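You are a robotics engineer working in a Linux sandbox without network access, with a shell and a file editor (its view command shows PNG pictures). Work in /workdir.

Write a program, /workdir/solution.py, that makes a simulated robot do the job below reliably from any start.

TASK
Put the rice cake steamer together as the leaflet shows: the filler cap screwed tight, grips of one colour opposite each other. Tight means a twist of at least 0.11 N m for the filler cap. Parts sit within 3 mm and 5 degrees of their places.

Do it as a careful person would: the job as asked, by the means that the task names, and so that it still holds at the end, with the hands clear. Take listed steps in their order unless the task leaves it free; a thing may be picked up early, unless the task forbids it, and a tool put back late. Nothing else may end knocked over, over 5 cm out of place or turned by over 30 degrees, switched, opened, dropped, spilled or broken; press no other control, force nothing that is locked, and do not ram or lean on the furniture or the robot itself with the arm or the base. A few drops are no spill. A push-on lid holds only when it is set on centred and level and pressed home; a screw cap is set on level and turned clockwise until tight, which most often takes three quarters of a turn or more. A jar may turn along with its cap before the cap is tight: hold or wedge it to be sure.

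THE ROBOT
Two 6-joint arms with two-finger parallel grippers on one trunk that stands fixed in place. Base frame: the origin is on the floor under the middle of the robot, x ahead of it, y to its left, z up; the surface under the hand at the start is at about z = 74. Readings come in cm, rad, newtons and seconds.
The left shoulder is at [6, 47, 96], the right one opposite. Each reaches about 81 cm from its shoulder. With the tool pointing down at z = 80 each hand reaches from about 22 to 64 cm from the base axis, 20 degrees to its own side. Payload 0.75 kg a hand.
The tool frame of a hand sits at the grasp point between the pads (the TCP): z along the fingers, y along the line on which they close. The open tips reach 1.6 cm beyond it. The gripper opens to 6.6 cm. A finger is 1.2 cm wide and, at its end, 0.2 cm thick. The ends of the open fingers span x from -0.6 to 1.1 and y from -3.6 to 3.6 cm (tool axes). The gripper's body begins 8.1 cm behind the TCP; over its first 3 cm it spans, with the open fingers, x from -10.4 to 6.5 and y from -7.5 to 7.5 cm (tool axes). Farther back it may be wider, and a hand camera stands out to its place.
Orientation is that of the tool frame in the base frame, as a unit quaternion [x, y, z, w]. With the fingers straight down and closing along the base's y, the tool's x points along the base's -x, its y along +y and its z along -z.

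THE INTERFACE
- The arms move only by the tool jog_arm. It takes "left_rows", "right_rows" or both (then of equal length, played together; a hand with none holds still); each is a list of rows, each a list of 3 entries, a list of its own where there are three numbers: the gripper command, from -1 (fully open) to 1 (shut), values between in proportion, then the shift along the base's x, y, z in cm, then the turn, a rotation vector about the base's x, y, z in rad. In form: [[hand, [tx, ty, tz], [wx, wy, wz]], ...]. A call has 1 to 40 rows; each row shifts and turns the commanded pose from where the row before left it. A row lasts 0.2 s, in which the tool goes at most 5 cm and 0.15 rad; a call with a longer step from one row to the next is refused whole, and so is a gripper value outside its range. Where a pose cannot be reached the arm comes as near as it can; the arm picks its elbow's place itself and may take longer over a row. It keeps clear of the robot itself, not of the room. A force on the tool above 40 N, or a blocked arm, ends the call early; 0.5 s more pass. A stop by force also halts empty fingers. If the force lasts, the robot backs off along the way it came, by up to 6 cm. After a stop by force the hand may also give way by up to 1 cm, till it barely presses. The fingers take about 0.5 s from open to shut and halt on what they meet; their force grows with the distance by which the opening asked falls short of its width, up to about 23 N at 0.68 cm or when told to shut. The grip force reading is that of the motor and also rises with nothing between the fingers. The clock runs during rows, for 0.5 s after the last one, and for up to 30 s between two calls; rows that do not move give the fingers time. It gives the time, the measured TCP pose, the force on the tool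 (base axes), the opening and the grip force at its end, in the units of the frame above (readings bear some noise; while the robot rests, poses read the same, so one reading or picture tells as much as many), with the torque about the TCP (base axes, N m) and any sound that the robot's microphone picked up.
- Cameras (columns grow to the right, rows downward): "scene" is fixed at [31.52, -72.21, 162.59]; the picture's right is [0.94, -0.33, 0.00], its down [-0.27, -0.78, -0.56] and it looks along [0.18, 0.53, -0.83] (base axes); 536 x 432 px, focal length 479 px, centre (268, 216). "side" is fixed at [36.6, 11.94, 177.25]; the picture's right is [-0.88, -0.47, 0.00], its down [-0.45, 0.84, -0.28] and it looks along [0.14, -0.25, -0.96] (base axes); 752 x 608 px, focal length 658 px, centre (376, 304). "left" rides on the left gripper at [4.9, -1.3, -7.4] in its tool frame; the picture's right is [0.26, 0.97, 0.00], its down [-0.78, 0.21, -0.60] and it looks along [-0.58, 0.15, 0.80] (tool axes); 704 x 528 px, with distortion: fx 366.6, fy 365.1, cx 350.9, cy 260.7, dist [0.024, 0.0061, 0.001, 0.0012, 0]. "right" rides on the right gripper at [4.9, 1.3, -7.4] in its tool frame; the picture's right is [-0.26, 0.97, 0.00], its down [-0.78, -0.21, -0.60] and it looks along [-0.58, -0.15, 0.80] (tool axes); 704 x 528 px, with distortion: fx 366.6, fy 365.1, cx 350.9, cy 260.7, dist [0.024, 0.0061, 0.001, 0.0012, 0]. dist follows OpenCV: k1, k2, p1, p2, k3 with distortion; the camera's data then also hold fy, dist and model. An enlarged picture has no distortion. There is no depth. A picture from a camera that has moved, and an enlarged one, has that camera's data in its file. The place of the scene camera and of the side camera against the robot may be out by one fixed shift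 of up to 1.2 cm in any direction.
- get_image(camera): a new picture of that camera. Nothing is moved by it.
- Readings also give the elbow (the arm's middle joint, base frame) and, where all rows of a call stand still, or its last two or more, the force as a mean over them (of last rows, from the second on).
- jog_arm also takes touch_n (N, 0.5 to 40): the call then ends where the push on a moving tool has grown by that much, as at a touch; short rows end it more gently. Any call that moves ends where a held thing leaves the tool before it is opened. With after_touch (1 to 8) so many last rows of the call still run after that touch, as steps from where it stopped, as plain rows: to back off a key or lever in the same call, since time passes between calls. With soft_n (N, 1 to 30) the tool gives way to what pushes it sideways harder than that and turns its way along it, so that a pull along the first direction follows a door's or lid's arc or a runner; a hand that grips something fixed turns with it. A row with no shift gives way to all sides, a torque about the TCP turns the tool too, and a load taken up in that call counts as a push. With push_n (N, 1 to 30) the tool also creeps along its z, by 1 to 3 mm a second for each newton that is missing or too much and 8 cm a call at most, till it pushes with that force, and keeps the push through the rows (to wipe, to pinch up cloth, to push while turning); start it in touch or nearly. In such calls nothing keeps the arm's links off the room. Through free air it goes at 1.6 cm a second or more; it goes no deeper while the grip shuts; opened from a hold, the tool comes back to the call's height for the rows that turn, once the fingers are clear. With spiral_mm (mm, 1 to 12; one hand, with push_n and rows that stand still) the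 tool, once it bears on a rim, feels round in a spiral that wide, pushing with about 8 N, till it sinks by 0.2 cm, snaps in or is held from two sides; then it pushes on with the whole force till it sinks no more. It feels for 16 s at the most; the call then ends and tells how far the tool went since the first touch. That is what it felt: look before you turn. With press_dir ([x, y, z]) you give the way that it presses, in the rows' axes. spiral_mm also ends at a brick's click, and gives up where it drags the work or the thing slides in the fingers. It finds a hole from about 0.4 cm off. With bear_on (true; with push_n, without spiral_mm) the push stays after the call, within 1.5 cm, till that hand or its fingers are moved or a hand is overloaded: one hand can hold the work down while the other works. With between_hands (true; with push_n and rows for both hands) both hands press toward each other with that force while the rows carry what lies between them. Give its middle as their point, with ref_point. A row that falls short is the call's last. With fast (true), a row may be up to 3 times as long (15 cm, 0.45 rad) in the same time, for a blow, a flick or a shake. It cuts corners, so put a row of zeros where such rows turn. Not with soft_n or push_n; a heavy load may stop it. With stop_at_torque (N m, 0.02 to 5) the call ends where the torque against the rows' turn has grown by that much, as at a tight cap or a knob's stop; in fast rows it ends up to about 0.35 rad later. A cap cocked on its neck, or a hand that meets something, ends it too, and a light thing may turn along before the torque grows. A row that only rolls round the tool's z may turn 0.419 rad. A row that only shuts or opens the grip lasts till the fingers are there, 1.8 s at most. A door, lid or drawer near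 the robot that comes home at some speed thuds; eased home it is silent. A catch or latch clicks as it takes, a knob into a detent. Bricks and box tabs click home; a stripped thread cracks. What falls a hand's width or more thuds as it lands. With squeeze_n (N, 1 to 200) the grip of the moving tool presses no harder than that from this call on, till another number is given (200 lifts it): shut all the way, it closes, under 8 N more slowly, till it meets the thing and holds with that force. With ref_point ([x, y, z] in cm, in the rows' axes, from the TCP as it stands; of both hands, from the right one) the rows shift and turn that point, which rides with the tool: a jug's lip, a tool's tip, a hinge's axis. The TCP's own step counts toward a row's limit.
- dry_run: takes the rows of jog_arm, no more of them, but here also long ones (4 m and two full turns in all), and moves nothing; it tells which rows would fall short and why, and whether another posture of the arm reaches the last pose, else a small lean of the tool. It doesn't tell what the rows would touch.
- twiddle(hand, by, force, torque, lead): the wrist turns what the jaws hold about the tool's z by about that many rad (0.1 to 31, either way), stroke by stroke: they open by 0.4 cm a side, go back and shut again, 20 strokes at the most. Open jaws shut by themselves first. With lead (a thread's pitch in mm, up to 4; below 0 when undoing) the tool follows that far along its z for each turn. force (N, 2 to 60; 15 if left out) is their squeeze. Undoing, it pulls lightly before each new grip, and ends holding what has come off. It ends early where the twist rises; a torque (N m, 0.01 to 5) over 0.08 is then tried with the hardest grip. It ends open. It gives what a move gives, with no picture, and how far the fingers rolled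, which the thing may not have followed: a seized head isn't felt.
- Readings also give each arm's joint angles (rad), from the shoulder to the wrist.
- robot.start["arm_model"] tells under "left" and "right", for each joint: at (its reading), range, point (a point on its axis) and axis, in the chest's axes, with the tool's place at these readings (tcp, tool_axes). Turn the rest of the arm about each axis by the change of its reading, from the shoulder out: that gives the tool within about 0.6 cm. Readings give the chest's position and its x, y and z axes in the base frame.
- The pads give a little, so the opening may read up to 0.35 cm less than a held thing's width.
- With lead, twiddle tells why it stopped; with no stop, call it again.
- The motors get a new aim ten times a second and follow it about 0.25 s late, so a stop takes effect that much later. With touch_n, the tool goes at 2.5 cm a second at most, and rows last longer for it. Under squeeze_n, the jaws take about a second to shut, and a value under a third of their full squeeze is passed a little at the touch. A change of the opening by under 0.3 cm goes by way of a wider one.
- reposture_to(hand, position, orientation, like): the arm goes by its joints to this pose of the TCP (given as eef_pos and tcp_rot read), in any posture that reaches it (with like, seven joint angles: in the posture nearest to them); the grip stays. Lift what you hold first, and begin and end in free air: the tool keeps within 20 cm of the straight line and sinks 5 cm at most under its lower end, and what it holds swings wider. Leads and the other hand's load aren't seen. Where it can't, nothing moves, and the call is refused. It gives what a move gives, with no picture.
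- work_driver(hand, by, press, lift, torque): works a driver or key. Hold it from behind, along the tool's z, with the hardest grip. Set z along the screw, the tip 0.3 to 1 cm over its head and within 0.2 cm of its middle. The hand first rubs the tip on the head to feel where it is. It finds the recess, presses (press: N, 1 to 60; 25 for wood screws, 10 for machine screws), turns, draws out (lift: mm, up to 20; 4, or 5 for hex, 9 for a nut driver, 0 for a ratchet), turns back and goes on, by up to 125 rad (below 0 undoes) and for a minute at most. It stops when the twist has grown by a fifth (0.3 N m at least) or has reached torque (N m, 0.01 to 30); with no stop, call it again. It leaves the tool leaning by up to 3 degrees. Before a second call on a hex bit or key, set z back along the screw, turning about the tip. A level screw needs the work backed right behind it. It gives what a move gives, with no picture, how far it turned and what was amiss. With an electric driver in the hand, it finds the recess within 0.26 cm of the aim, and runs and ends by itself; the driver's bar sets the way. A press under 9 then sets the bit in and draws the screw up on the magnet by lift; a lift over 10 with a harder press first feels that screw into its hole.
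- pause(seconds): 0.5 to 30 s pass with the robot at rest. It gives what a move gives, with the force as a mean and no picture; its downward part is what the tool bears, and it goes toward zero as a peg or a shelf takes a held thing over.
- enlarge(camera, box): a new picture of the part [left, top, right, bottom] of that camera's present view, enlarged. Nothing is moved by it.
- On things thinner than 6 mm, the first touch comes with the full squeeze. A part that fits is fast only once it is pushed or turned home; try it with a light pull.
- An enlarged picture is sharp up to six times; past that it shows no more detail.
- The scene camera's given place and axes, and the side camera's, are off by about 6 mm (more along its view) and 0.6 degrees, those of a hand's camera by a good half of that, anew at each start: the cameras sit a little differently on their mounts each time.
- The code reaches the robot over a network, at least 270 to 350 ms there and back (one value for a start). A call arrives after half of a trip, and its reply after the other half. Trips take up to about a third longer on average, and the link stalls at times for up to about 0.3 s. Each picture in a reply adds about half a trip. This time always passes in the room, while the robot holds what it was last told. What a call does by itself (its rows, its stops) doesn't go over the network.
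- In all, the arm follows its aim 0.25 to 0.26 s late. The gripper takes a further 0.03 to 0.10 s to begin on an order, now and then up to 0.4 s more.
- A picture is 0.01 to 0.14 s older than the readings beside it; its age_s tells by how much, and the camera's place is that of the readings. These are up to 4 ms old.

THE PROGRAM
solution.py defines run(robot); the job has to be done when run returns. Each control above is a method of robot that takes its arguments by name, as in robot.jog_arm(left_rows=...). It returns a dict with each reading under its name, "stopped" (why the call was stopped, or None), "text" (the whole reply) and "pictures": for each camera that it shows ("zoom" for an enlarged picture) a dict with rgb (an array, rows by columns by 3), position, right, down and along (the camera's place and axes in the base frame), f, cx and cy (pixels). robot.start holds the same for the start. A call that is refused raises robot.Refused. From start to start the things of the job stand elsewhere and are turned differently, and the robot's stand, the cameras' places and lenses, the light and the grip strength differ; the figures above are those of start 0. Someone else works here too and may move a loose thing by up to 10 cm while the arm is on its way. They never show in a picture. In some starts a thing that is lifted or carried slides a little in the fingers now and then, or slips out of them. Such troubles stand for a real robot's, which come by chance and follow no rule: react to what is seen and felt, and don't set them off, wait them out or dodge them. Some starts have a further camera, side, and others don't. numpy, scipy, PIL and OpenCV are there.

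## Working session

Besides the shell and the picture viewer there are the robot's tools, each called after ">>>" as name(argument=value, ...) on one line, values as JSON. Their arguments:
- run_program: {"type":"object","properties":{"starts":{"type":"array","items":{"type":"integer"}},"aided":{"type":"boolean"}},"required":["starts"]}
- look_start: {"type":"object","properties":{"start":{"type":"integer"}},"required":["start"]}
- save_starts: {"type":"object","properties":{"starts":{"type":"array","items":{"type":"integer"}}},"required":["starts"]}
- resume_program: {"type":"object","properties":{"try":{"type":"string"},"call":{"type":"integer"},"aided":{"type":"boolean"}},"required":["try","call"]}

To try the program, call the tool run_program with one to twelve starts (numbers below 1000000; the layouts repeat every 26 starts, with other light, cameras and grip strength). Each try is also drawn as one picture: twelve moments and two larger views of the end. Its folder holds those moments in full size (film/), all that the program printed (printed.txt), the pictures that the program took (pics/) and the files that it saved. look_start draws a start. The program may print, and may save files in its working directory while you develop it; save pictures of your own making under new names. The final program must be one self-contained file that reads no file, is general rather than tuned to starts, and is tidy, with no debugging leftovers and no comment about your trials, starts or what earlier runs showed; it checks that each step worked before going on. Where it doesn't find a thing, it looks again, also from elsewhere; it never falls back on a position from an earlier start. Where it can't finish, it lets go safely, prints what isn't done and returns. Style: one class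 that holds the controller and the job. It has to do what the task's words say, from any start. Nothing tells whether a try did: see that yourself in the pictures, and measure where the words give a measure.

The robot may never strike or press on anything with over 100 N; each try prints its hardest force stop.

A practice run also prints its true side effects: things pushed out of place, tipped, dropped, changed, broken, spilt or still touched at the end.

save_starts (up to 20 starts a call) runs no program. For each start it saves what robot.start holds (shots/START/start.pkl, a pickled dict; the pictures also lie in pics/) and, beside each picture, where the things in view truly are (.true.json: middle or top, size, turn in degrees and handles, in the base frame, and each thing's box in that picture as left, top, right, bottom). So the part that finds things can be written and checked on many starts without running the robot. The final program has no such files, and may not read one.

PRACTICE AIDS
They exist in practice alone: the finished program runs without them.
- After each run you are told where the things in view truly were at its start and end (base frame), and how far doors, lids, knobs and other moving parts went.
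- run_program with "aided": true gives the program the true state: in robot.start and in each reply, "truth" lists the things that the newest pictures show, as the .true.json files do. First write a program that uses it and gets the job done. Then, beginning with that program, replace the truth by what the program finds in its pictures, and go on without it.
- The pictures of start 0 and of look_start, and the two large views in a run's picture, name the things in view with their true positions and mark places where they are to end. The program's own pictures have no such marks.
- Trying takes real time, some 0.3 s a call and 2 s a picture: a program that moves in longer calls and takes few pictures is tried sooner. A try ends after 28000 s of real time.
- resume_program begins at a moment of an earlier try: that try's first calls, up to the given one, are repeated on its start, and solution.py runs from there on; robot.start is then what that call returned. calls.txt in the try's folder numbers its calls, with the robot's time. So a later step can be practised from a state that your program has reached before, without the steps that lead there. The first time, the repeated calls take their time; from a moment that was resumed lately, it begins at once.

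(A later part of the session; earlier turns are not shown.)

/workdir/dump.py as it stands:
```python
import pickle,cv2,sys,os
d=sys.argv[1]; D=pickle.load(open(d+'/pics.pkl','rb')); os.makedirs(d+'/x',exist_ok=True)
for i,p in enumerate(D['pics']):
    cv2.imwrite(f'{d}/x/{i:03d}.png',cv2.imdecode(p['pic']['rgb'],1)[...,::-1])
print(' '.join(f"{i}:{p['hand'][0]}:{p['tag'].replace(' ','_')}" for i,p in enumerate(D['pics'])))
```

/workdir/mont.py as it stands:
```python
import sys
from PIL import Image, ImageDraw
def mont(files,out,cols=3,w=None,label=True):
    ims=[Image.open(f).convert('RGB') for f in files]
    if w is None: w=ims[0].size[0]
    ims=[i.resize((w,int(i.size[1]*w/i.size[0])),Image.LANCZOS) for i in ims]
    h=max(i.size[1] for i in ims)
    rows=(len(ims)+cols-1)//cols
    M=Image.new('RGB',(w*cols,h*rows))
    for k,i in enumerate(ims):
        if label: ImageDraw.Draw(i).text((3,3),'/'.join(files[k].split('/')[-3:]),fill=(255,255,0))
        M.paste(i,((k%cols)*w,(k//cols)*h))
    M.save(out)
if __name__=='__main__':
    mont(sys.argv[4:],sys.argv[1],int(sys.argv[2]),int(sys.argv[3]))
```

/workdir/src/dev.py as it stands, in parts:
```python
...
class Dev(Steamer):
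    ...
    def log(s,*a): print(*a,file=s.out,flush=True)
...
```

>>> run_program(starts=[26,27,28,30,31,33,34,36,37,38], aided=true)

```text
start 26: the program ran to its end; ended at 117 s after 65 calls; force stops 0; side effects: none; picture: runs/011_start26/film.png
truly, at the start (base frame, cm): steamer pot middle [65.7, -18.4, 78.2], turned 173.0 degrees; splash guard middle [75.0, -48.0, 75.3], turned 144.0 degrees; steamer lid middle [67.1, 6.5, 76.9], turned 4.0 degrees; rubber seal middle [41.0, -22.0, 74.6], turned -89.0 degrees; bamboo tube middle [44.5, -37.6, 81.2], turned -80.0 degrees; woven grip middle [44.6, -28.4, 76.7], turned -86.0 degrees; rubber seal middle [44.0, 9.9, 74.6], turned -147.0 degrees; bamboo tube middle [45.5, -43.5, 81.2], turned -80.0 degrees; woven grip middle [50.4, -1.0, 76.7], turned -93.0 degrees; rubber seal middle [43.5, -1.0, 74.6], turned 78.0 degrees; bamboo tube middle [46.5, -49.4, 81.2], turned -80.0 degrees; woven grip middle [55.2, 22.4, 76.7], turned 52.0 degrees; rubber seal middle [50.8, -24.0, 74.6], turned 10.0 degrees; bamboo tube middle [47.5, -55.3, 81.2], turned -80.0 degrees; woven grip middle [42.2, 21.7, 76.7], turned -77.0 degrees; filler cap middle [43.6, -13.8, 74.9], turned 135.0 degrees
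truly, at the end (base frame, cm): steamer pot middle [65.7, -18.4, 78.2], turned 173.0 degrees; splash guard middle [75.0, -48.0, 75.3], turned 144.0 degrees; steamer lid middle [67.1, 6.5, 76.9], turned 4.0 degrees; rubber seal middle [41.0, -22.0, 74.6], turned -89.0 degrees; bamboo tube middle [44.5, -37.6, 81.2], turned -80.0 degrees; woven grip middle [44.6, -28.4, 76.7], turned -86.0 degrees; rubber seal middle [44.0, 9.9, 74.6], turned -147.0 degrees; bamboo tube middle [45.5, -43.5, 81.2], turned -80.0 degrees; woven grip middle [50.4, -1.0, 76.7], turned -93.0 degrees; rubber seal middle [43.5, -1.0, 74.6], turned 78.0 degrees; bamboo tube middle [46.5, -49.4, 81.2], turned -80.0 degrees; woven grip middle [55.2, 22.4, 76.7], turned 52.0 degrees; rubber seal middle [50.8, -24.0, 74.6], turned 10.0 degrees; bamboo tube middle [47.5, -55.3, 81.2], turned -80.0 degrees; woven grip middle [42.2, 21.7, 76.7], turned -77.0 degrees; filler cap middle [43.6, -13.8, 74.9], turned 135.0 degrees

start 27: the program ran to its end; ended at 118 s after 65 calls; force stops 0; side effects: none; picture: runs/011_start27/film.png
truly, at the start (base frame, cm): steamer pot middle [59.8, -20.3, 78.2], turned 86.0 degrees; splash guard middle [65.3, -52.3, 75.3], turned -170.0 degrees; steamer lid middle [65.8, 7.8, 76.9], turned -102.0 degrees; rubber seal middle [46.5, 1.6, 74.6], turned -143.0 degrees; bamboo tube middle [44.9, -37.5, 81.2], turned -92.0 degrees; woven grip middle [48.4, -5.6, 76.7], turned -150.0 degrees; rubber seal middle [48.9, 12.7, 74.6], turned -169.0 degrees; bamboo tube middle [44.7, -43.5, 81.2], turned -92.0 degrees; woven grip middle [61.4, 32.0, 76.7], turned 86.0 degrees; rubber seal middle [43.9, -16.4, 74.6], turned 146.0 degrees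; bamboo tube middle [44.4, -49.5, 81.2], turned -92.0 degrees; woven grip middle [48.0, 35.1, 76.7], turned 115.0 degrees; rubber seal middle [40.6, -6.1, 74.6], turned 130.0 degrees; bamboo tube middle [44.2, -55.4, 81.2], turned -92.0 degrees; woven grip middle [43.2, 11.8, 76.7], turned -90.0 degrees; filler cap middle [44.2, -27.4, 74.9], turned 95.0 degrees
truly, at the end (base frame, cm): steamer pot middle [59.8, -20.3, 78.2], turned 86.0 degrees; splash guard middle [65.3, -52.3, 75.3], turned -170.0 degrees; steamer lid middle [65.8, 7.8, 76.9], turned -102.0 degrees; rubber seal middle [46.5, 1.6, 74.6], turned -143.0 degrees; bamboo tube middle [44.9, -37.5, 81.2], turned -92.0 degrees; woven grip middle [48.4, -5.6, 76.7], turned -150.0 degrees; rubber seal middle [48.9, 12.7, 74.6], turned -169.0 degrees; bamboo tube middle [44.7, -43.5, 81.2], turned -92.0 degrees; woven grip middle [61.4, 32.0, 76.7], turned 86.0 degrees; rubber seal middle [43.9, -16.4, 74.6], turned 146.0 degrees; bamboo tube middle [44.4, -49.5, 81.2], turned -92.0 degrees; woven grip middle [48.0, 35.1, 76.7], turned 115.0 degrees; rubber seal middle [40.6, -6.1, 74.6], turned 130.0 degrees; bamboo tube middle [44.2, -55.4, 81.2], turned -92.0 degrees; woven grip middle [43.2, 11.8, 76.7], turned -90.0 degrees; filler cap middle [44.2, -27.4, 74.9], turned 95.0 degrees

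start 28: the program ran to its end; ended at 120 s after 65 calls; force stops 0; side effects: none; picture: runs/011_start28/film.png
truly, at the start (base frame, cm): steamer pot middle [59.1, -7.8, 78.2], turned -106.0 degrees; splash guard middle [71.3, -43.0, 75.3], turned -82.0 degrees; steamer lid middle [58.0, 16.8, 76.9], turned 85.0 degrees; rubber seal middle [42.7, -10.2, 74.6], turned -65.0 degrees; bamboo tube middle [42.7, -37.7, 81.2], turned -81.0 degrees; woven grip middle [35.5, 8.4, 76.7], turned -65.0 degrees; rubber seal middle [37.2, 17.9, 74.6], turned 43.0 degrees; bamboo tube middle [43.6, -43.7, 81.2], turned -81.0 degrees; woven grip middle [52.5, 47.2, 76.7], turned 110.0 degrees; rubber seal middle [37.0, -18.1, 74.6], turned -145.0 degrees; bamboo tube middle [44.5, -49.6, 81.2], turned -81.0 degrees; woven grip middle [46.6, 34.2, 76.7], turned -126.0 degrees; rubber seal middle [58.2, -27.8, 74.6], turned 1.0 degrees; bamboo tube middle [45.4, -55.5, 81.2], turned -81.0 degrees; woven grip middle [38.3, -0.1, 76.7], turned 154.0 degrees; filler cap middle [32.9, -34.4, 74.9], turned -14.0 degrees
truly, at the end (base frame, cm): steamer pot middle [59.1, -7.8, 78.2], turned -106.0 degrees; splash guard middle [71.3, -43.0, 75.3], turned -82.0 degrees; steamer lid middle [58.0, 16.8, 76.9], turned 85.0 degrees; rubber seal middle [42.7, -10.2, 74.6], turned -65.0 degrees; bamboo tube middle [42.7, -37.7, 81.2], turned -81.0 degrees; woven grip middle [35.5, 8.4, 76.7], turned -65.0 degrees; rubber seal middle [37.2, 17.9, 74.6], turned 43.0 degrees; bamboo tube middle [43.6, -43.7, 81.2], turned -81.0 degrees; woven grip middle [52.5, 47.2, 76.7], turned 110.0 degrees; rubber seal middle [37.0, -18.1, 74.6], turned -145.0 degrees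; bamboo tube middle [44.5, -49.6, 81.2], turned -81.0 degrees; woven grip middle [46.6, 34.2, 76.7], turned -126.0 degrees; rubber seal middle [58.2, -27.8, 74.6], turned 1.0 degrees; bamboo tube middle [45.4, -55.5, 81.2], turned -81.0 degrees; woven grip middle [38.3, -0.1, 76.7], turned 154.0 degrees; filler cap middle [32.9, -34.4, 74.9], turned -14.0 degrees

start 30: the program ran to its end; ended at 120 s after 65 calls; force stops 0; side effects: none; picture: runs/011_start30/film.png
truly, at the start (base frame, cm): steamer pot middle [63.2, 7.7, 78.2], turned 149.0 degrees; splash guard middle [69.4, -19.8, 75.3], turned 2.0 degrees; steamer lid middle [65.3, 46.0, 76.9], turned -21.0 degrees; rubber seal middle [47.1, 42.1, 74.6], turned -126.0 degrees; bamboo tube middle [42.3, -18.1, 81.2], turned -89.0 degrees; woven grip middle [54.1, 28.9, 76.7], turned -98.0 degrees; rubber seal middle [45.5, 29.7, 74.6], turned 47.0 degrees; bamboo tube middle [42.4, -24.1, 81.2], turned -89.0 degrees; woven grip middle [40.0, 18.4, 76.7], turned 87.0 degrees; rubber seal middle [42.1, -0.6, 74.6], turned -86.0 degrees; bamboo tube middle [42.4, -30.1, 81.2], turned -89.0 degrees; woven grip middle [68.3, 27.3, 76.7], turned -10.0 degrees; rubber seal middle [41.9, -8.6, 74.6], turned -22.0 degrees; bamboo tube middle [42.5, -36.1, 81.2], turned -89.0 degrees; woven grip middle [48.6, 51.1, 76.7], turned 12.0 degrees; filler cap middle [52.6, -21.2, 74.9], turned -128.0 degrees
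truly, at the end (base frame, cm): steamer pot middle [63.2, 7.7, 78.2], turned 149.0 degrees; splash guard middle [69.4, -19.8, 75.3], turned 2.0 degrees; steamer lid middle [65.3, 46.0, 76.9], turned -21.0 degrees; rubber seal middle [47.1, 42.1, 74.6], turned -126.0 degrees; bamboo tube middle [42.3, -18.1, 81.2], turned -89.0 degrees; woven grip middle [54.1, 28.9, 76.7], turned -98.0 degrees; rubber seal middle [45.5, 29.7, 74.6], turned 47.0 degrees; bamboo tube middle [42.4, -24.1, 81.2], turned -89.0 degrees; woven grip middle [40.0, 18.4, 76.7], turned 87.0 degrees; rubber seal middle [42.1, -0.6, 74.6], turned -86.0 degrees; bamboo tube middle [42.4, -30.1, 81.2], turned -89.0 degrees; woven grip middle [68.3, 27.3, 76.7], turned -10.0 degrees; rubber seal middle [41.9, -8.6, 74.6], turned -22.0 degrees; bamboo tube middle [42.5, -36.1, 81.2], turned -89.0 degrees; woven grip middle [48.6, 51.1, 76.7], turned 12.0 degrees; filler cap middle [52.6, -21.2, 74.9], turned -128.0 degrees

start 31: the program ran to its end; ended at 119 s after 65 calls; force stops 0; side effects: none; picture: runs/011_start31/film.png
truly, at the start (base frame, cm): steamer pot middle [57.6, -8.6, 78.2], turned -92.0 degrees; splash guard middle [59.1, -47.6, 75.3], turned -50.0 degrees; steamer lid middle [60.7, 15.9, 76.9], turned -169.0 degrees; rubber seal middle [41.3, -9.8, 74.6], turned 167.0 degrees; bamboo tube middle [41.4, -30.3, 81.2], turned -94.0 degrees; woven grip middle [40.8, 4.5, 76.7], turned -58.0 degrees; rubber seal middle [33.3, 6.4, 74.6], turned -142.0 degrees; bamboo tube middle [40.9, -36.3, 81.2], turned -94.0 degrees; woven grip middle [41.2, 23.7, 76.7], turned 108.0 degrees; rubber seal middle [33.7, -15.3, 74.6], turned -172.0 degrees;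 bamboo tube middle [40.5, -42.3, 81.2], turned -94.0 degrees; woven grip middle [51.5, 34.0, 76.7], turned -44.0 degrees; rubber seal middle [65.4, -30.5, 74.6], turned -65.0 degrees; bamboo tube middle [40.1, -48.3, 81.2], turned -94.0 degrees; woven grip middle [49.1, 41.2, 76.7], turned 52.0 degrees; filler cap middle [33.8, -21.9, 74.9], turned 143.0 degrees
truly, at the end (base frame, cm): steamer pot middle [57.6, -8.6, 78.2], turned -92.0 degrees; splash guard middle [59.1, -47.6, 75.3], turned -50.0 degrees; steamer lid middle [60.7, 15.9, 76.9], turned -169.0 degrees; rubber seal middle [41.3, -9.8, 74.6], turned 167.0 degrees; bamboo tube middle [41.4, -30.3, 81.2], turned -94.0 degrees; woven grip middle [40.8, 4.5, 76.7], turned -58.0 degrees; rubber seal middle [33.3, 6.4, 74.6], turned -142.0 degrees; bamboo tube middle [40.9, -36.3, 81.2], turned -94.0 degrees; woven grip middle [41.2, 23.7, 76.7], turned 108.0 degrees; rubber seal middle [33.7, -15.3, 74.6], turned -172.0 degrees; bamboo tube middle [40.5, -42.3, 81.2], turned -94.0 degrees; woven grip middle [51.5, 34.0, 76.7], turned -44.0 degrees; rubber seal middle [65.4, -30.5, 74.6], turned -65.0 degrees; bamboo tube middle [40.1, -48.3, 81.2], turned -94.0 degrees; woven grip middle [49.1, 41.2, 76.7], turned 52.0 degrees; filler cap middle [33.8, -21.9, 74.9], turned 143.0 degrees

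start 33: the program ran to its end; ended at 116 s after 65 calls; force stops 0; side effects: none; picture: runs/011_start33/film.png
truly, at the start (base frame, cm): steamer pot middle [56.5, -17.8, 78.2], turned 172.0 degrees; splash guard middle [67.7, -49.4, 75.3], turned -21.0 degrees; steamer lid middle [70.4, 24.6, 76.9], turned 49.0 degrees; rubber seal middle [41.1, -2.8, 74.6], turned 12.0 degrees; bamboo tube middle [45.9, -41.7, 81.2], turned -89.0 degrees; woven grip middle [51.5, 38.5, 76.7], turned 33.0 degrees; rubber seal middle [43.6, 11.5, 74.6], turned 6.0 degrees; bamboo tube middle [46.1, -47.7, 81.2], turned -89.0 degrees; woven grip middle [50.5, 0.2, 76.7], turned 154.0 degrees; rubber seal middle [40.9, -11.6, 74.6], turned 41.0 degrees; bamboo tube middle [46.3, -53.7, 81.2], turned -89.0 degrees; woven grip middle [45.4, 19.3, 76.7], turned 67.0 degrees; rubber seal middle [40.7, -25.3, 74.6], turned -86.0 degrees; bamboo tube middle [46.4, -59.7, 81.2], turned -89.0 degrees; woven grip middle [63.4, 1.6, 76.7], turned -57.0 degrees; filler cap middle [39.8, 5.2, 74.9], turned -28.0 degrees
truly, at the end (base frame, cm): steamer pot middle [56.5, -17.8, 78.2], turned 172.0 degrees; splash guard middle [67.7, -49.4, 75.3], turned -21.0 degrees; steamer lid middle [70.4, 24.6, 76.9], turned 49.0 degrees; rubber seal middle [41.1, -2.8, 74.6], turned 12.0 degrees; bamboo tube middle [45.9, -41.7, 81.2], turned -89.0 degrees; woven grip middle [51.5, 38.5, 76.7], turned 33.0 degrees; rubber seal middle [43.6, 11.5, 74.6], turned 6.0 degrees; bamboo tube middle [46.1, -47.7, 81.2], turned -89.0 degrees; woven grip middle [50.5, 0.2, 76.7], turned 154.0 degrees; rubber seal middle [40.9, -11.6, 74.6], turned 41.0 degrees; bamboo tube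 middle [46.3, -53.7, 81.2], turned -89.0 degrees; woven grip middle [45.4, 19.3, 76.7], turned 67.0 degrees; rubber seal middle [40.7, -25.3, 74.6], turned -86.0 degrees; bamboo tube middle [46.4, -59.7, 81.2], turned -89.0 degrees; woven grip middle [63.4, 1.6, 76.7], turned -57.0 degrees; filler cap middle [39.8, 5.2, 74.9], turned -28.0 degrees

start 34: the program ran to its end; ended at 121 s after 65 calls; force stops 0; side effects: none; picture: runs/011_start34/film.png
truly, at the start (base frame, cm): steamer pot middle [67.3, 13.6, 78.2], turned -96.0 degrees; splash guard middle [69.1, -10.2, 75.3], turned -100.0 degrees; steamer lid middle [70.2, 47.2, 76.9], turned 146.0 degrees; rubber seal middle [37.9, 21.9, 74.6], turned -49.0 degrees; bamboo tube middle [46.5, -5.3, 81.2], turned -82.0 degrees; woven grip middle [51.9, 18.4, 76.7], turned 139.0 degrees; rubber seal middle [64.5, 28.8, 74.6], turned -54.0 degrees; bamboo tube middle [47.3, -11.2, 81.2], turned -82.0 degrees; woven grip middle [44.1, 29.6, 76.7], turned 21.0 degrees; rubber seal middle [38.0, -5.1, 74.6], turned 36.0 degrees; bamboo tube middle [48.1, -17.2, 81.2], turned -82.0 degrees; woven grip middle [45.7, 51.0, 76.7], turned 42.0 degrees; rubber seal middle [38.5, -18.5, 74.6], turned 16.0 degrees; bamboo tube middle [48.9, -23.1, 81.2], turned -82.0 degrees; woven grip middle [52.0, 30.7, 76.7], turned 12.0 degrees; filler cap middle [45.0, 5.5, 74.9], turned 47.0 degrees
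truly, at the end (base frame, cm): steamer pot middle [67.3, 13.6, 78.2], turned -96.0 degrees; splash guard middle [69.1, -10.2, 75.3], turned -100.0 degrees; steamer lid middle [70.2, 47.2, 76.9], turned 146.0 degrees; rubber seal middle [37.9, 21.9, 74.6], turned -49.0 degrees; bamboo tube middle [46.5, -5.3, 81.2], turned -82.0 degrees; woven grip middle [51.9, 18.4, 76.7], turned 139.0 degrees; rubber seal middle [64.5, 28.8, 74.6], turned -54.0 degrees; bamboo tube middle [47.3, -11.2, 81.2], turned -82.0 degrees; woven grip middle [44.1, 29.6, 76.7], turned 21.0 degrees; rubber seal middle [38.0, -5.1, 74.6], turned 36.0 degrees; bamboo tube middle [48.1, -17.2, 81.2], turned -82.0 degrees; woven grip middle [45.7, 51.0, 76.7], turned 42.0 degrees; rubber seal middle [38.5, -18.5, 74.6], turned 16.0 degrees; bamboo tube middle [48.9, -23.1, 81.2], turned -82.0 degrees; woven grip middle [52.0, 30.7, 76.7], turned 12.0 degrees; filler cap middle [45.0, 5.5, 74.9], turned 47.0 degrees

start 36: the program ran to its end; ended at 117 s after 65 calls; force stops 0; side effects: none; picture: runs/011_start36/film.png
truly, at the start (base frame, cm): steamer pot middle [56.7, -14.4, 78.2], turned -87.0 degrees; splash guard middle [58.8, -40.1, 75.3], turned 174.0 degrees; steamer lid middle [56.4, 8.2, 76.9], turned -91.0 degrees; rubber seal middle [42.4, -7.2, 74.6], turned -35.0 degrees; bamboo tube middle [41.9, -35.2, 81.2], turned -107.0 degrees; woven grip middle [36.4, 18.2, 76.7], turned -36.0 degrees; rubber seal middle [42.1, -25.1, 74.6], turned -115.0 degrees; bamboo tube middle [40.2, -40.9, 81.2], turned -107.0 degrees; woven grip middle [46.9, 25.7, 76.7], turned 26.0 degrees; rubber seal middle [42.0, -18.1, 74.6], turned -77.0 degrees; bamboo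 tube middle [38.4, -46.6, 81.2], turned -107.0 degrees; woven grip middle [48.7, 32.1, 76.7], turned -90.0 degrees; rubber seal middle [34.8, -20.6, 74.6], turned -103.0 degrees; bamboo tube middle [36.7, -52.4, 81.2], turned -107.0 degrees; woven grip middle [38.9, 6.3, 76.7], turned 20.0 degrees; filler cap middle [33.9, -1.8, 74.9], turned -74.0 degrees
truly, at the end (base frame, cm): steamer pot middle [56.7, -14.4, 78.2], turned -87.0 degrees; splash guard middle [58.8, -40.1, 75.3], turned 174.0 degrees; steamer lid middle [56.4, 8.2, 76.9], turned -91.0 degrees; rubber seal middle [42.4, -7.2, 74.6], turned -35.0 degrees; bamboo tube middle [41.9, -35.2, 81.2], turned -107.0 degrees; woven grip middle [36.4, 18.2, 76.7], turned -36.0 degrees; rubber seal middle [42.1, -25.1, 74.6], turned -115.0 degrees; bamboo tube middle [40.2, -40.9, 81.2], turned -107.0 degrees; woven grip middle [46.9, 25.7, 76.7], turned 26.0 degrees; rubber seal middle [42.0, -18.1, 74.6], turned -77.0 degrees; bamboo tube middle [38.4, -46.6, 81.2], turned -107.0 degrees; woven grip middle [48.7, 32.1, 76.7], turned -90.0 degrees; rubber seal middle [34.8, -20.6, 74.6], turned -103.0 degrees; bamboo tube middle [36.7, -52.4, 81.2], turned -107.0 degrees; woven grip middle [38.9, 6.3, 76.7], turned 20.0 degrees; filler cap middle [33.9, -1.8, 74.9], turned -74.0 degrees

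start 37: the program ran to its end; ended at 117 s after 65 calls; force stops 0; side effects: none; picture: runs/011_start37/film.png
truly, at the start (base frame, cm): steamer pot middle [63.3, -8.3, 78.2], turned 75.0 degrees; splash guard middle [69.4, -41.5, 75.3], turned -62.0 degrees; steamer lid middle [67.0, 18.9, 76.9], turned -130.0 degrees; rubber seal middle [46.7, 4.1, 74.6], turned -170.0 degrees; bamboo tube middle [49.2, -34.6, 81.2], turned -87.0 degrees; woven grip middle [46.8, 28.9, 76.7], turned 73.0 degrees; rubber seal middle [60.3, -25.5, 74.6], turned 4.0 degrees; bamboo tube middle [49.5, -40.6, 81.2], turned -87.0 degrees; woven grip middle [45.9, 14.3, 76.7], turned 56.0 degrees; rubber seal middle [44.6, -4.4, 74.6], turned 78.0 degrees; bamboo tube middle [49.8, -46.6, 81.2], turned -87.0 degrees; woven grip middle [46.2, 22.2, 76.7], turned 10.0 degrees; rubber seal middle [47.0, -19.1, 74.6], turned 39.0 degrees; bamboo tube middle [50.1, -52.6, 81.2], turned -87.0 degrees; woven grip middle [52.8, 38.7, 76.7], turned -70.0 degrees; filler cap middle [49.3, -27.3, 74.9], turned -96.0 degrees
truly, at the end (base frame, cm): steamer pot middle [63.3, -8.3, 78.2], turned 75.0 degrees; splash guard middle [69.4, -41.5, 75.3], turned -62.0 degrees; steamer lid middle [67.0, 18.9, 76.9], turned -130.0 degrees; rubber seal middle [46.7, 4.1, 74.6], turned -170.0 degrees; bamboo tube middle [49.2, -34.6, 81.2], turned -87.0 degrees; woven grip middle [46.8, 28.9, 76.7], turned 73.0 degrees; rubber seal middle [60.3, -25.5, 74.6], turned 4.0 degrees; bamboo tube middle [49.5, -40.6, 81.2], turned -87.0 degrees; woven grip middle [45.9, 14.3, 76.7], turned 56.0 degrees; rubber seal middle [44.6, -4.4, 74.6], turned 78.0 degrees; bamboo tube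 middle [49.8, -46.6, 81.2], turned -87.0 degrees; woven grip middle [46.2, 22.2, 76.7], turned 10.0 degrees; rubber seal middle [47.0, -19.1, 74.6], turned 39.0 degrees; bamboo tube middle [50.1, -52.6, 81.2], turned -87.0 degrees; woven grip middle [52.8, 38.7, 76.7], turned -70.0 degrees; filler cap middle [49.3, -27.3, 74.9], turned -96.0 degrees

start 38: the program ran to its end; ended at 113 s after 65 calls; force stops 0; side effects: none; picture: runs/011_start38/film.png
truly, at the start (base frame, cm): steamer pot middle [63.1, -13.3, 78.2], turned -8.0 degrees; splash guard middle [64.6, -57.2, 75.3], turned -160.0 degrees; steamer lid middle [65.1, 12.1, 76.9], turned -3.0 degrees; rubber seal middle [47.6, 17.1, 74.6], turned -28.0 degrees; bamboo tube middle [44.7, -38.9, 81.2], turned -94.0 degrees; woven grip middle [47.4, 4.1, 76.7], turned -169.0 degrees; rubber seal middle [63.0, -30.6, 74.6], turned -112.0 degrees; bamboo tube middle [44.3, -44.9, 81.2], turned -94.0 degrees; woven grip middle [38.7, 13.7, 76.7], turned 137.0 degrees; rubber seal middle [43.9, -32.3, 74.6], turned 103.0 degrees; bamboo tube middle [43.9, -50.9, 81.2], turned -94.0 degrees; woven grip middle [52.3, 25.8, 76.7], turned -179.0 degrees; rubber seal middle [50.8, -32.1, 74.6], turned 3.0 degrees; bamboo tube middle [43.4, -56.9, 81.2], turned -94.0 degrees; woven grip middle [47.5, -15.3, 76.7], turned 87.0 degrees; filler cap middle [72.6, -32.4, 74.9], turned 173.0 degrees
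truly, at the end (base frame, cm): steamer pot middle [63.1, -13.3, 78.2], turned -8.0 degrees; splash guard middle [64.6, -57.2, 75.3], turned -160.0 degrees; steamer lid middle [65.1, 12.1, 76.9], turned -3.0 degrees; rubber seal middle [47.6, 17.1, 74.6], turned -28.0 degrees; bamboo tube middle [44.7, -38.9, 81.2], turned -94.0 degrees; woven grip middle [47.4, 4.1, 76.7], turned -169.0 degrees; rubber seal middle [63.0, -30.6, 74.6], turned -112.0 degrees; bamboo tube middle [44.3, -44.9, 81.2], turned -94.0 degrees; woven grip middle [38.7, 13.7, 76.7], turned 137.0 degrees; rubber seal middle [43.9, -32.3, 74.6], turned 103.0 degrees; bamboo tube middle [43.9, -50.9, 81.2], turned -94.0 degrees; woven grip middle [52.3, 25.8, 76.7], turned -179.0 degrees; rubber seal middle [50.8, -32.1, 74.6], turned 3.0 degrees; bamboo tube middle [43.4, -56.9, 81.2], turned -94.0 degrees; woven grip middle [47.5, -15.3, 76.7], turned 87.0 degrees; filler cap middle [72.6, -32.4, 74.9], turned 173.0 degrees
```

```bash
cd /workdir; for s in 26 34 37; do python dump.py runs/011_start$s >/dev/null; done;  python dump.py runs/011_start34; x=runs/011_start34/x; python mont.py tmp/m1.png 5 384 $x/0{00..24}.png; cat runs/011_start34/log.txt | head -14
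```

```text
0:l:survey 1:l:survey 2:l:survey 3:l:survey 4:l:survey 5:l:survey 6:l:survey 7:l:survey 8:l:survey 9:l:near_pot 10:l:near_pot 11:l:near_lid 12:l:near_lid 13:r:survey 14:r:survey 15:r:survey 16:r:survey 17:r:survey 18:r:survey 19:r:survey 20:r:survey 21:r:survey 22:r:survey 23:r:near_pot 24:r:near_pot 25:r:near_guard 26:r:near_guard 27:r:near_guard 28:r:near_guard 29:r:near_guard 30:r:near_guard
      move r 16 [ 34.76 -50.47 104.  ] miss [-0.01  0.26 -0.5 ] [-4.  8.  4.] lag [-1.  1. -1.  1. -1. -1.] fr [1. 1. 1. 1. 1. 1.] 
      move l 11 [ 20.97  21.02 113.  ] miss [ 0.16 -0.05 -0.4 ] [10.  0. -1.] lag [-1.  1. -1.  1.  1.  1.] fr [1. 1. 1. 1. 1. 1.] 
      move l 5 [ 28.95  27.72 113.  ] miss [-0.14  0.01  0.16] [-5.  3.  5.] lag [ 1.  1. -1. -1.  1. -1.] fr [1. 1. 1. 1. 1. 1.] 
      move l 5 [ 34.34  37.23 113.  ] miss [ 0.08  0.02 -0.12] [ 3. -6. -9.] lag [ 1.  1. -1.  1. -1.  1.] fr [1. 1. 1. 1. 1. 1.] 
      move l 7 [ 35.95  48.05 113.  ] miss [-0.07 -0.07  0.06] [-4.  7.  6.] lag [ 1.  1. -1. -1.  1. -1.] fr [1. 1. 1. 1. 1. 1.] 
      move l 7 [ 50.97  47.   104.  ] miss [-0.03  0.06  0.13] [ 1. -6.  1.] lag [-1.  1. -1. -1.  1. -1.] fr [1. 1. 1. 1. 1. 1.] 
      move l 12 [ 53.5   40.32 102.  ] miss [-0.06  0.    0.12] [ 2. -5.  1.] lag [-1. -1.  1.  1. -1.  1.] fr [1. 1. 1. 1. 1. 1.] 
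      move l 12 [ 44.91  31.27 108.  ] miss [-0.1   0.1  -0.27] [ 2.  3. -5.] lag [-1. -1.  1.  1.  1. -1.] fr [1. 1. 1. 1. 1. 1.] 
      move l 14 [ 44.8   18.79 102.  ] miss [ 0.05 -0.09  0.13] [2. 6. 7.] lag [-1.  1. -1.  1.  1.  1.] fr [1. 1. 1. 1. 1. 1.] 
      move l 10 [ 34.29  10.75 104.  ] miss [ 0.07  0.08 -0.05] [ 2. -1. -5.] lag [-1. -1.  1.  1. -1. -1.] fr [1. 1. 1. 1. 1. 1.] 
      move l 9 [ 51.93  21.97 100.  ] miss [ 0.01 -0.1   0.17] [-7. -4. -0.] lag [ 1.  1. -1. -1.  1.  1.] fr [1. 1. 1. 1. 1. 1.] 
      move l 6 [54.57 20.53 96.  ] miss [ 0.03 -0.05 -0.16] [7. 8. 5.] lag [-1.  1.  1.  1. -1. -1.] fr [1. 1. 1. 1. 1. 1.] 
      move l 10 [54.7  47.15 96.  ] miss [ 0.01 -0.06  0.08] [-6. -6. -5.] lag [ 1.  1. -1. -1.  1.  1.] fr [1. 1. 1. 1. 1. 1.] 
      move l 6 [58.7  47.16 92.  ] miss [-0.01  0.21 -0.16] [1. 5. 8.] lag [ 1.  1.  1. -1. -1.  1.] fr [1. 1. 1. 1. 1. 1.] 
```

View /workdir/tmp/m1.png

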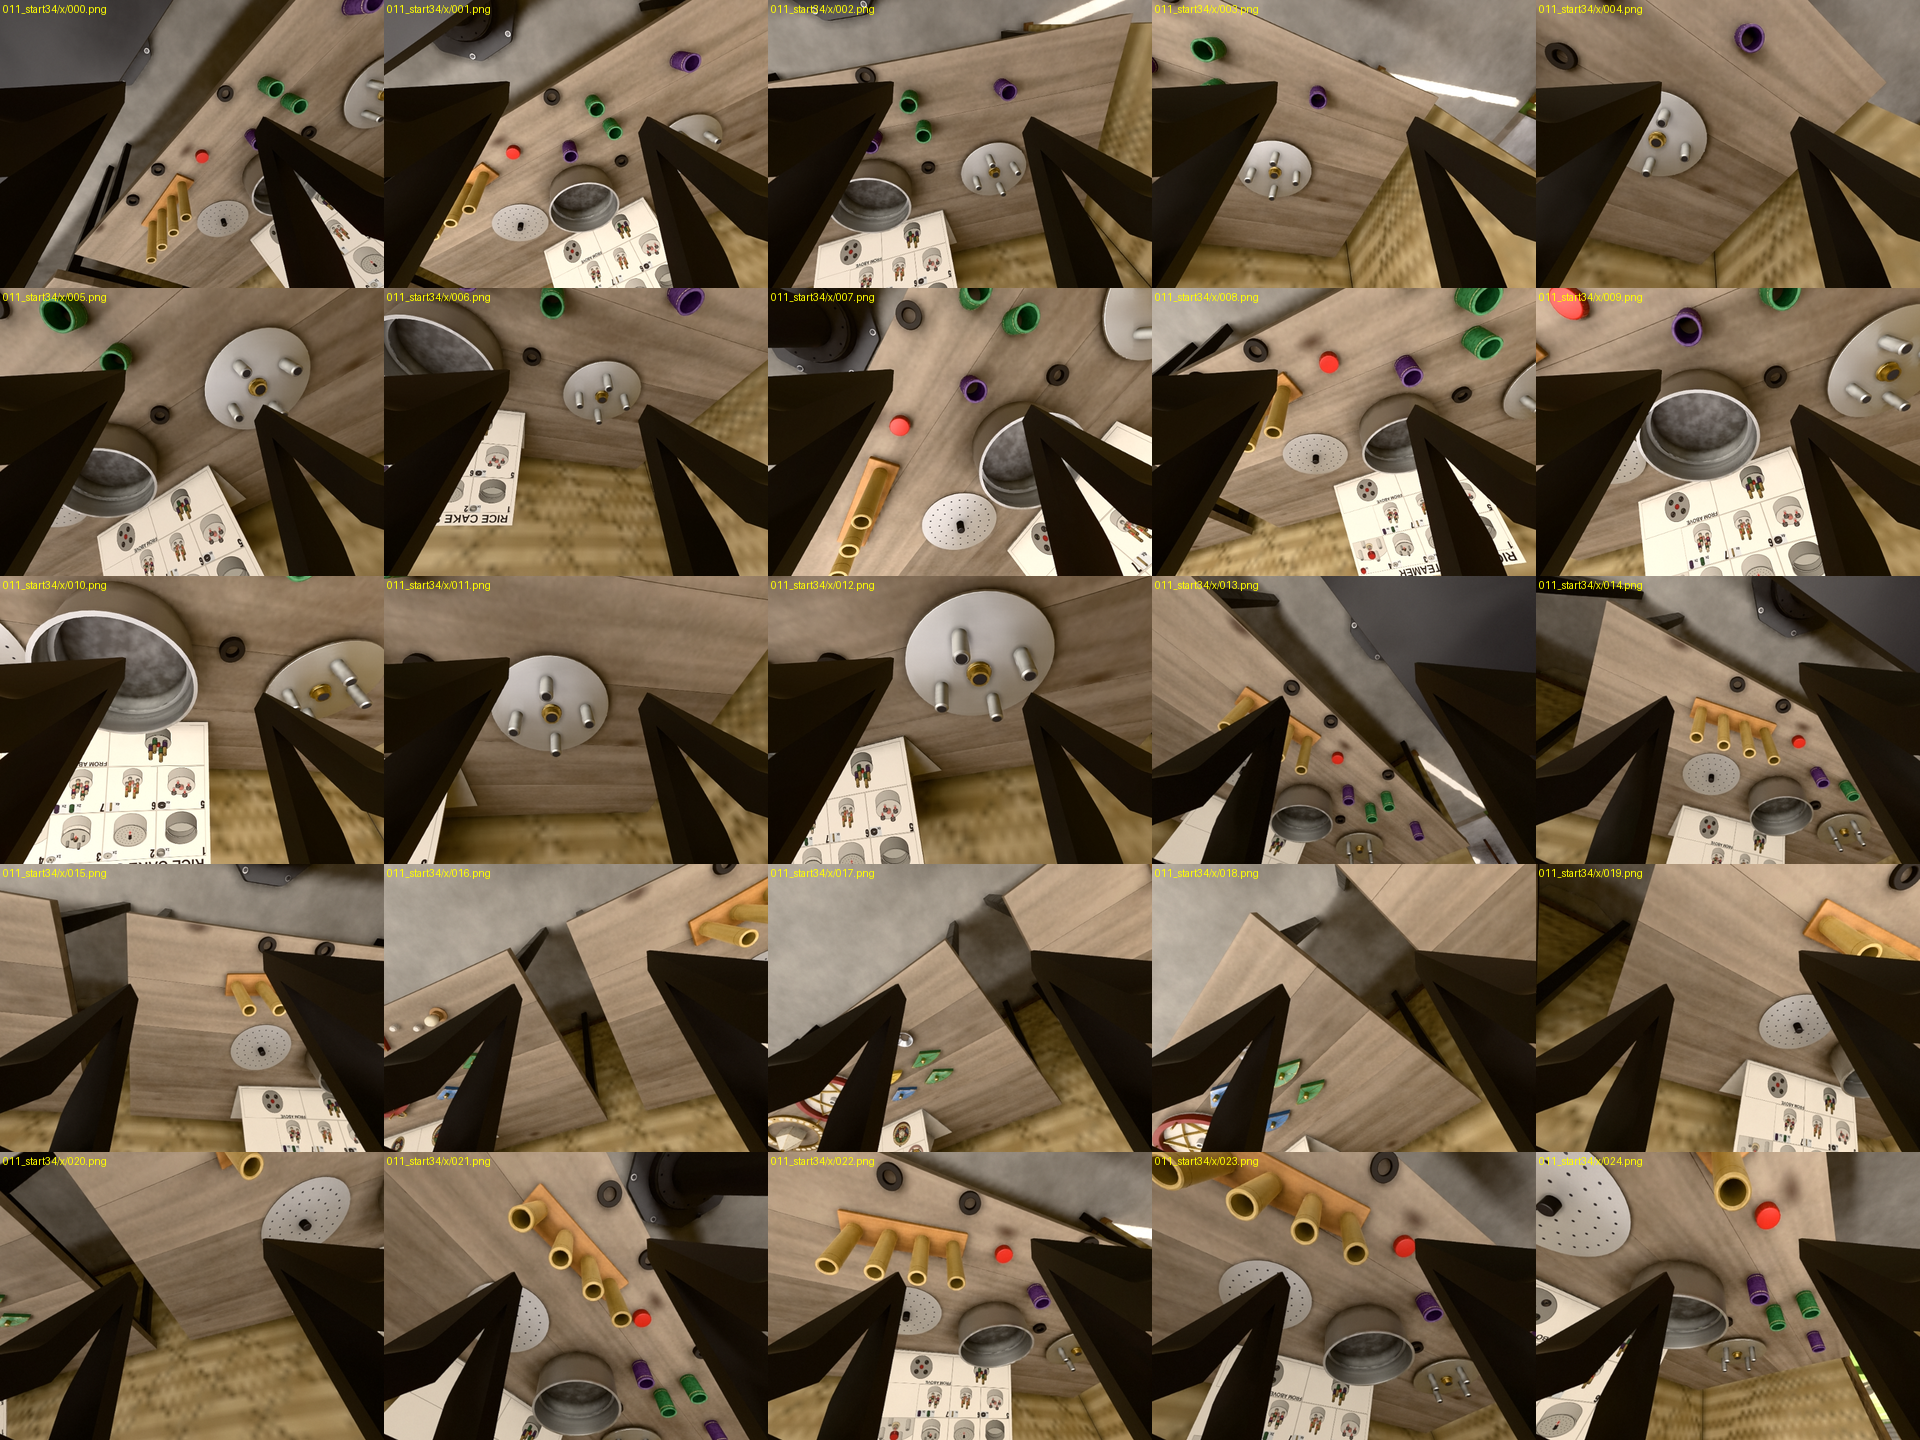

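```bash
cd /workdir; cat > data.py <<'E'
import pickle,cv2,numpy as np
NAMES={'steamer pot':'pot','splash guard':'guard','steamer lid':'lid','filler cap':'cap','rubber seal':'seal','bamboo tube':'tube','woven grip':'grip'}
def load(d):
    D=pickle.load(open(f'runs/{d}/pics.pkl','rb'))
    for p in D['pics']: p['pic']['rgb']=cv2.imdecode(p['pic']['rgb'],1)
    return D
SUR=[f'011_start{s}' for s in (26,27,28,30,31,33,34,36,37,38)]
E
cat > v1.py <<'E'
exec(open('src/a_head.py').read()); from data import *
def proj(pic,C,R,P):
    X=(P-C)@R; x=X[...,0]/X[...,2]; y=X[...,1]/X[...,2]; k1,k2,p1,p2,k3=pic['dist']; r2=x*x+y*y; k=1+r2*(k1+r2*(k2+r2*k3))
    return np.stack([(x*k+2*p1*x*y+p2*(r2+2*x*x))*pic['f']+pic['cx']-.5,(y*k+p1*(r2+2*y*y)+2*p2*x*y)*pic['fy']+pic['cy']-.5],-1)
D=load('009_start9'); ims=[]
for i in (34,13,43,85,123,20,118,24,70):
    p=D['pics'][i]; im=(255*(p['pic']['rgb']/255.)**.6).astype(np.uint8); m=D['arms'][p['hand']]['mount']; w=p['opening']
    for side in(-1,1):
        P=np.array([(x,side*(w/2+y),1.6-b) for b in (0,1,2,3,4,5,6) for x in(-.55-.04*b,.55+.24*b) for y in(0,.25+.4*b)])
        uv=proj(p['pic'],*m,P); cv2.polylines(im,[cv2.convexHull(uv.astype(np.int32))],True,(0,255,0),1)
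        for u in uv: cv2.circle(im,tuple(u.astype(int)),2,(255,0,0),-1)
    ims.append(im)
cv2.imwrite('tmp/m1.png',cv2.resize(np.vstack([np.hstack(ims[k:k+3]) for k in(0,3,6)]),None,fx=.9,fy=.9,interpolation=cv2.INTER_AREA)[...,::-1])
E
python v1.py
```

```text
(no output)
```

View /workdir/tmp/m1.png

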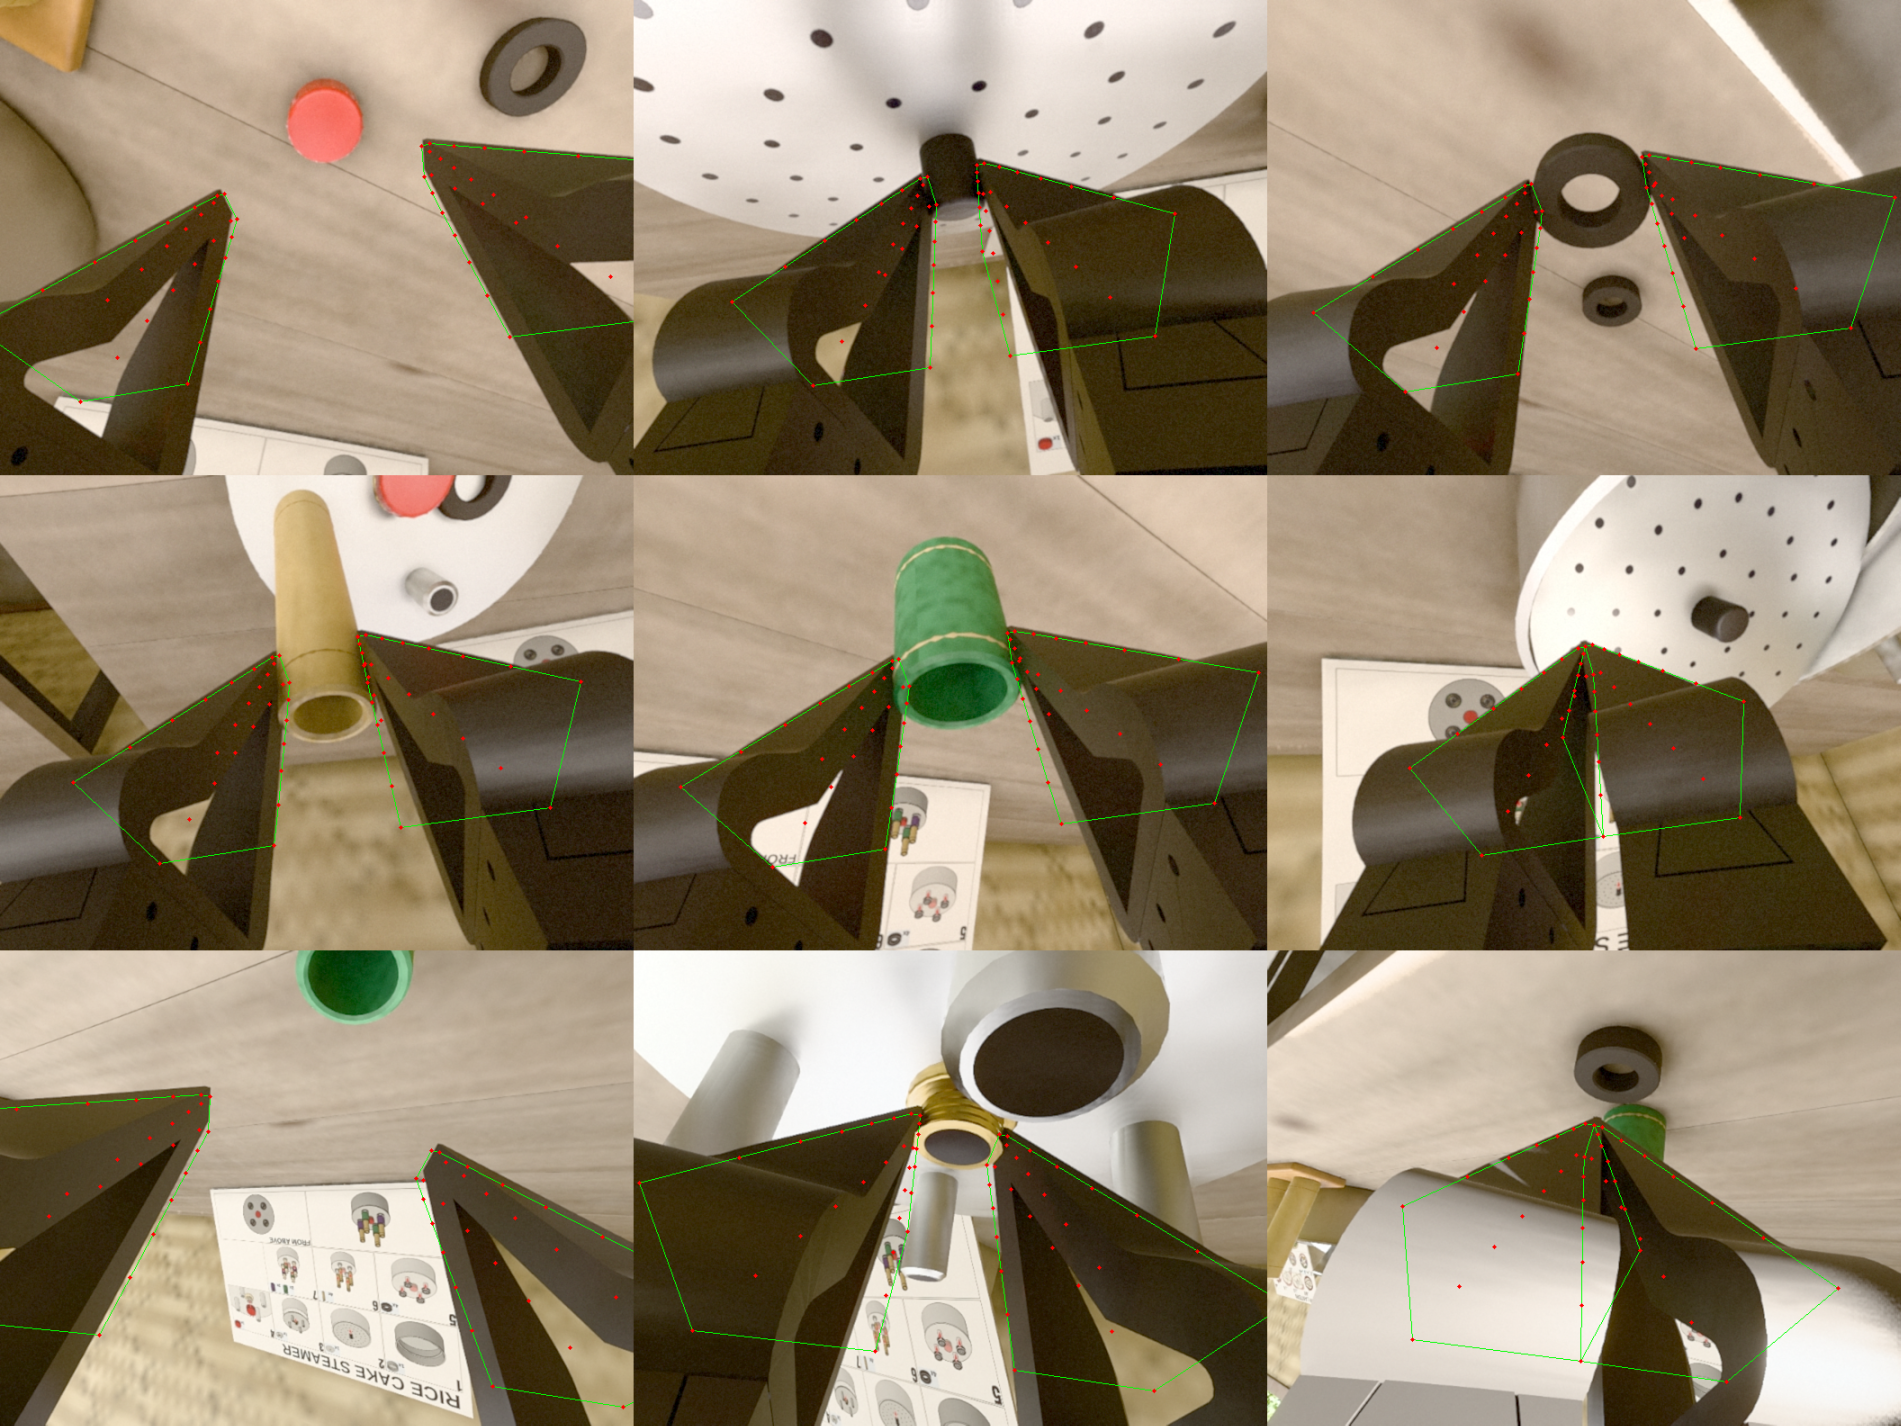

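```bash
cd /workdir; cat > v2.py <<'E'
from data import *
rows=[]
for d,i in (('011_start26',22),('011_start27',14),('011_start30',1),('011_start33',22),('011_start37',8)):
    D=load(d); rgb=D['pics'][i]['pic']['rgb']; L=np.log(cv2.GaussianBlur(rgb.astype(np.float32),(0,0),.8)+8)
    u=L[...,0]-L[...,1]; v=L[...,2]-L[...,1]; g=L.mean(2)
    f=lambda a,lo,hi:cv2.applyColorMap(np.clip((a-lo)/(hi-lo)*255,0,255).astype(np.uint8),cv2.COLORMAP_TURBO)
    rows.append(np.hstack([rgb[...,::-1],f(u,-.3,.7),f(v,-.9,.3),f(g,2.5,5.6)]))
cv2.imwrite('tmp/m1.png',cv2.resize(np.vstack(rows),None,fx=.68,fy=.68,interpolation=cv2.INTER_AREA))
E
python v2.py
```

```text
(no output)
```

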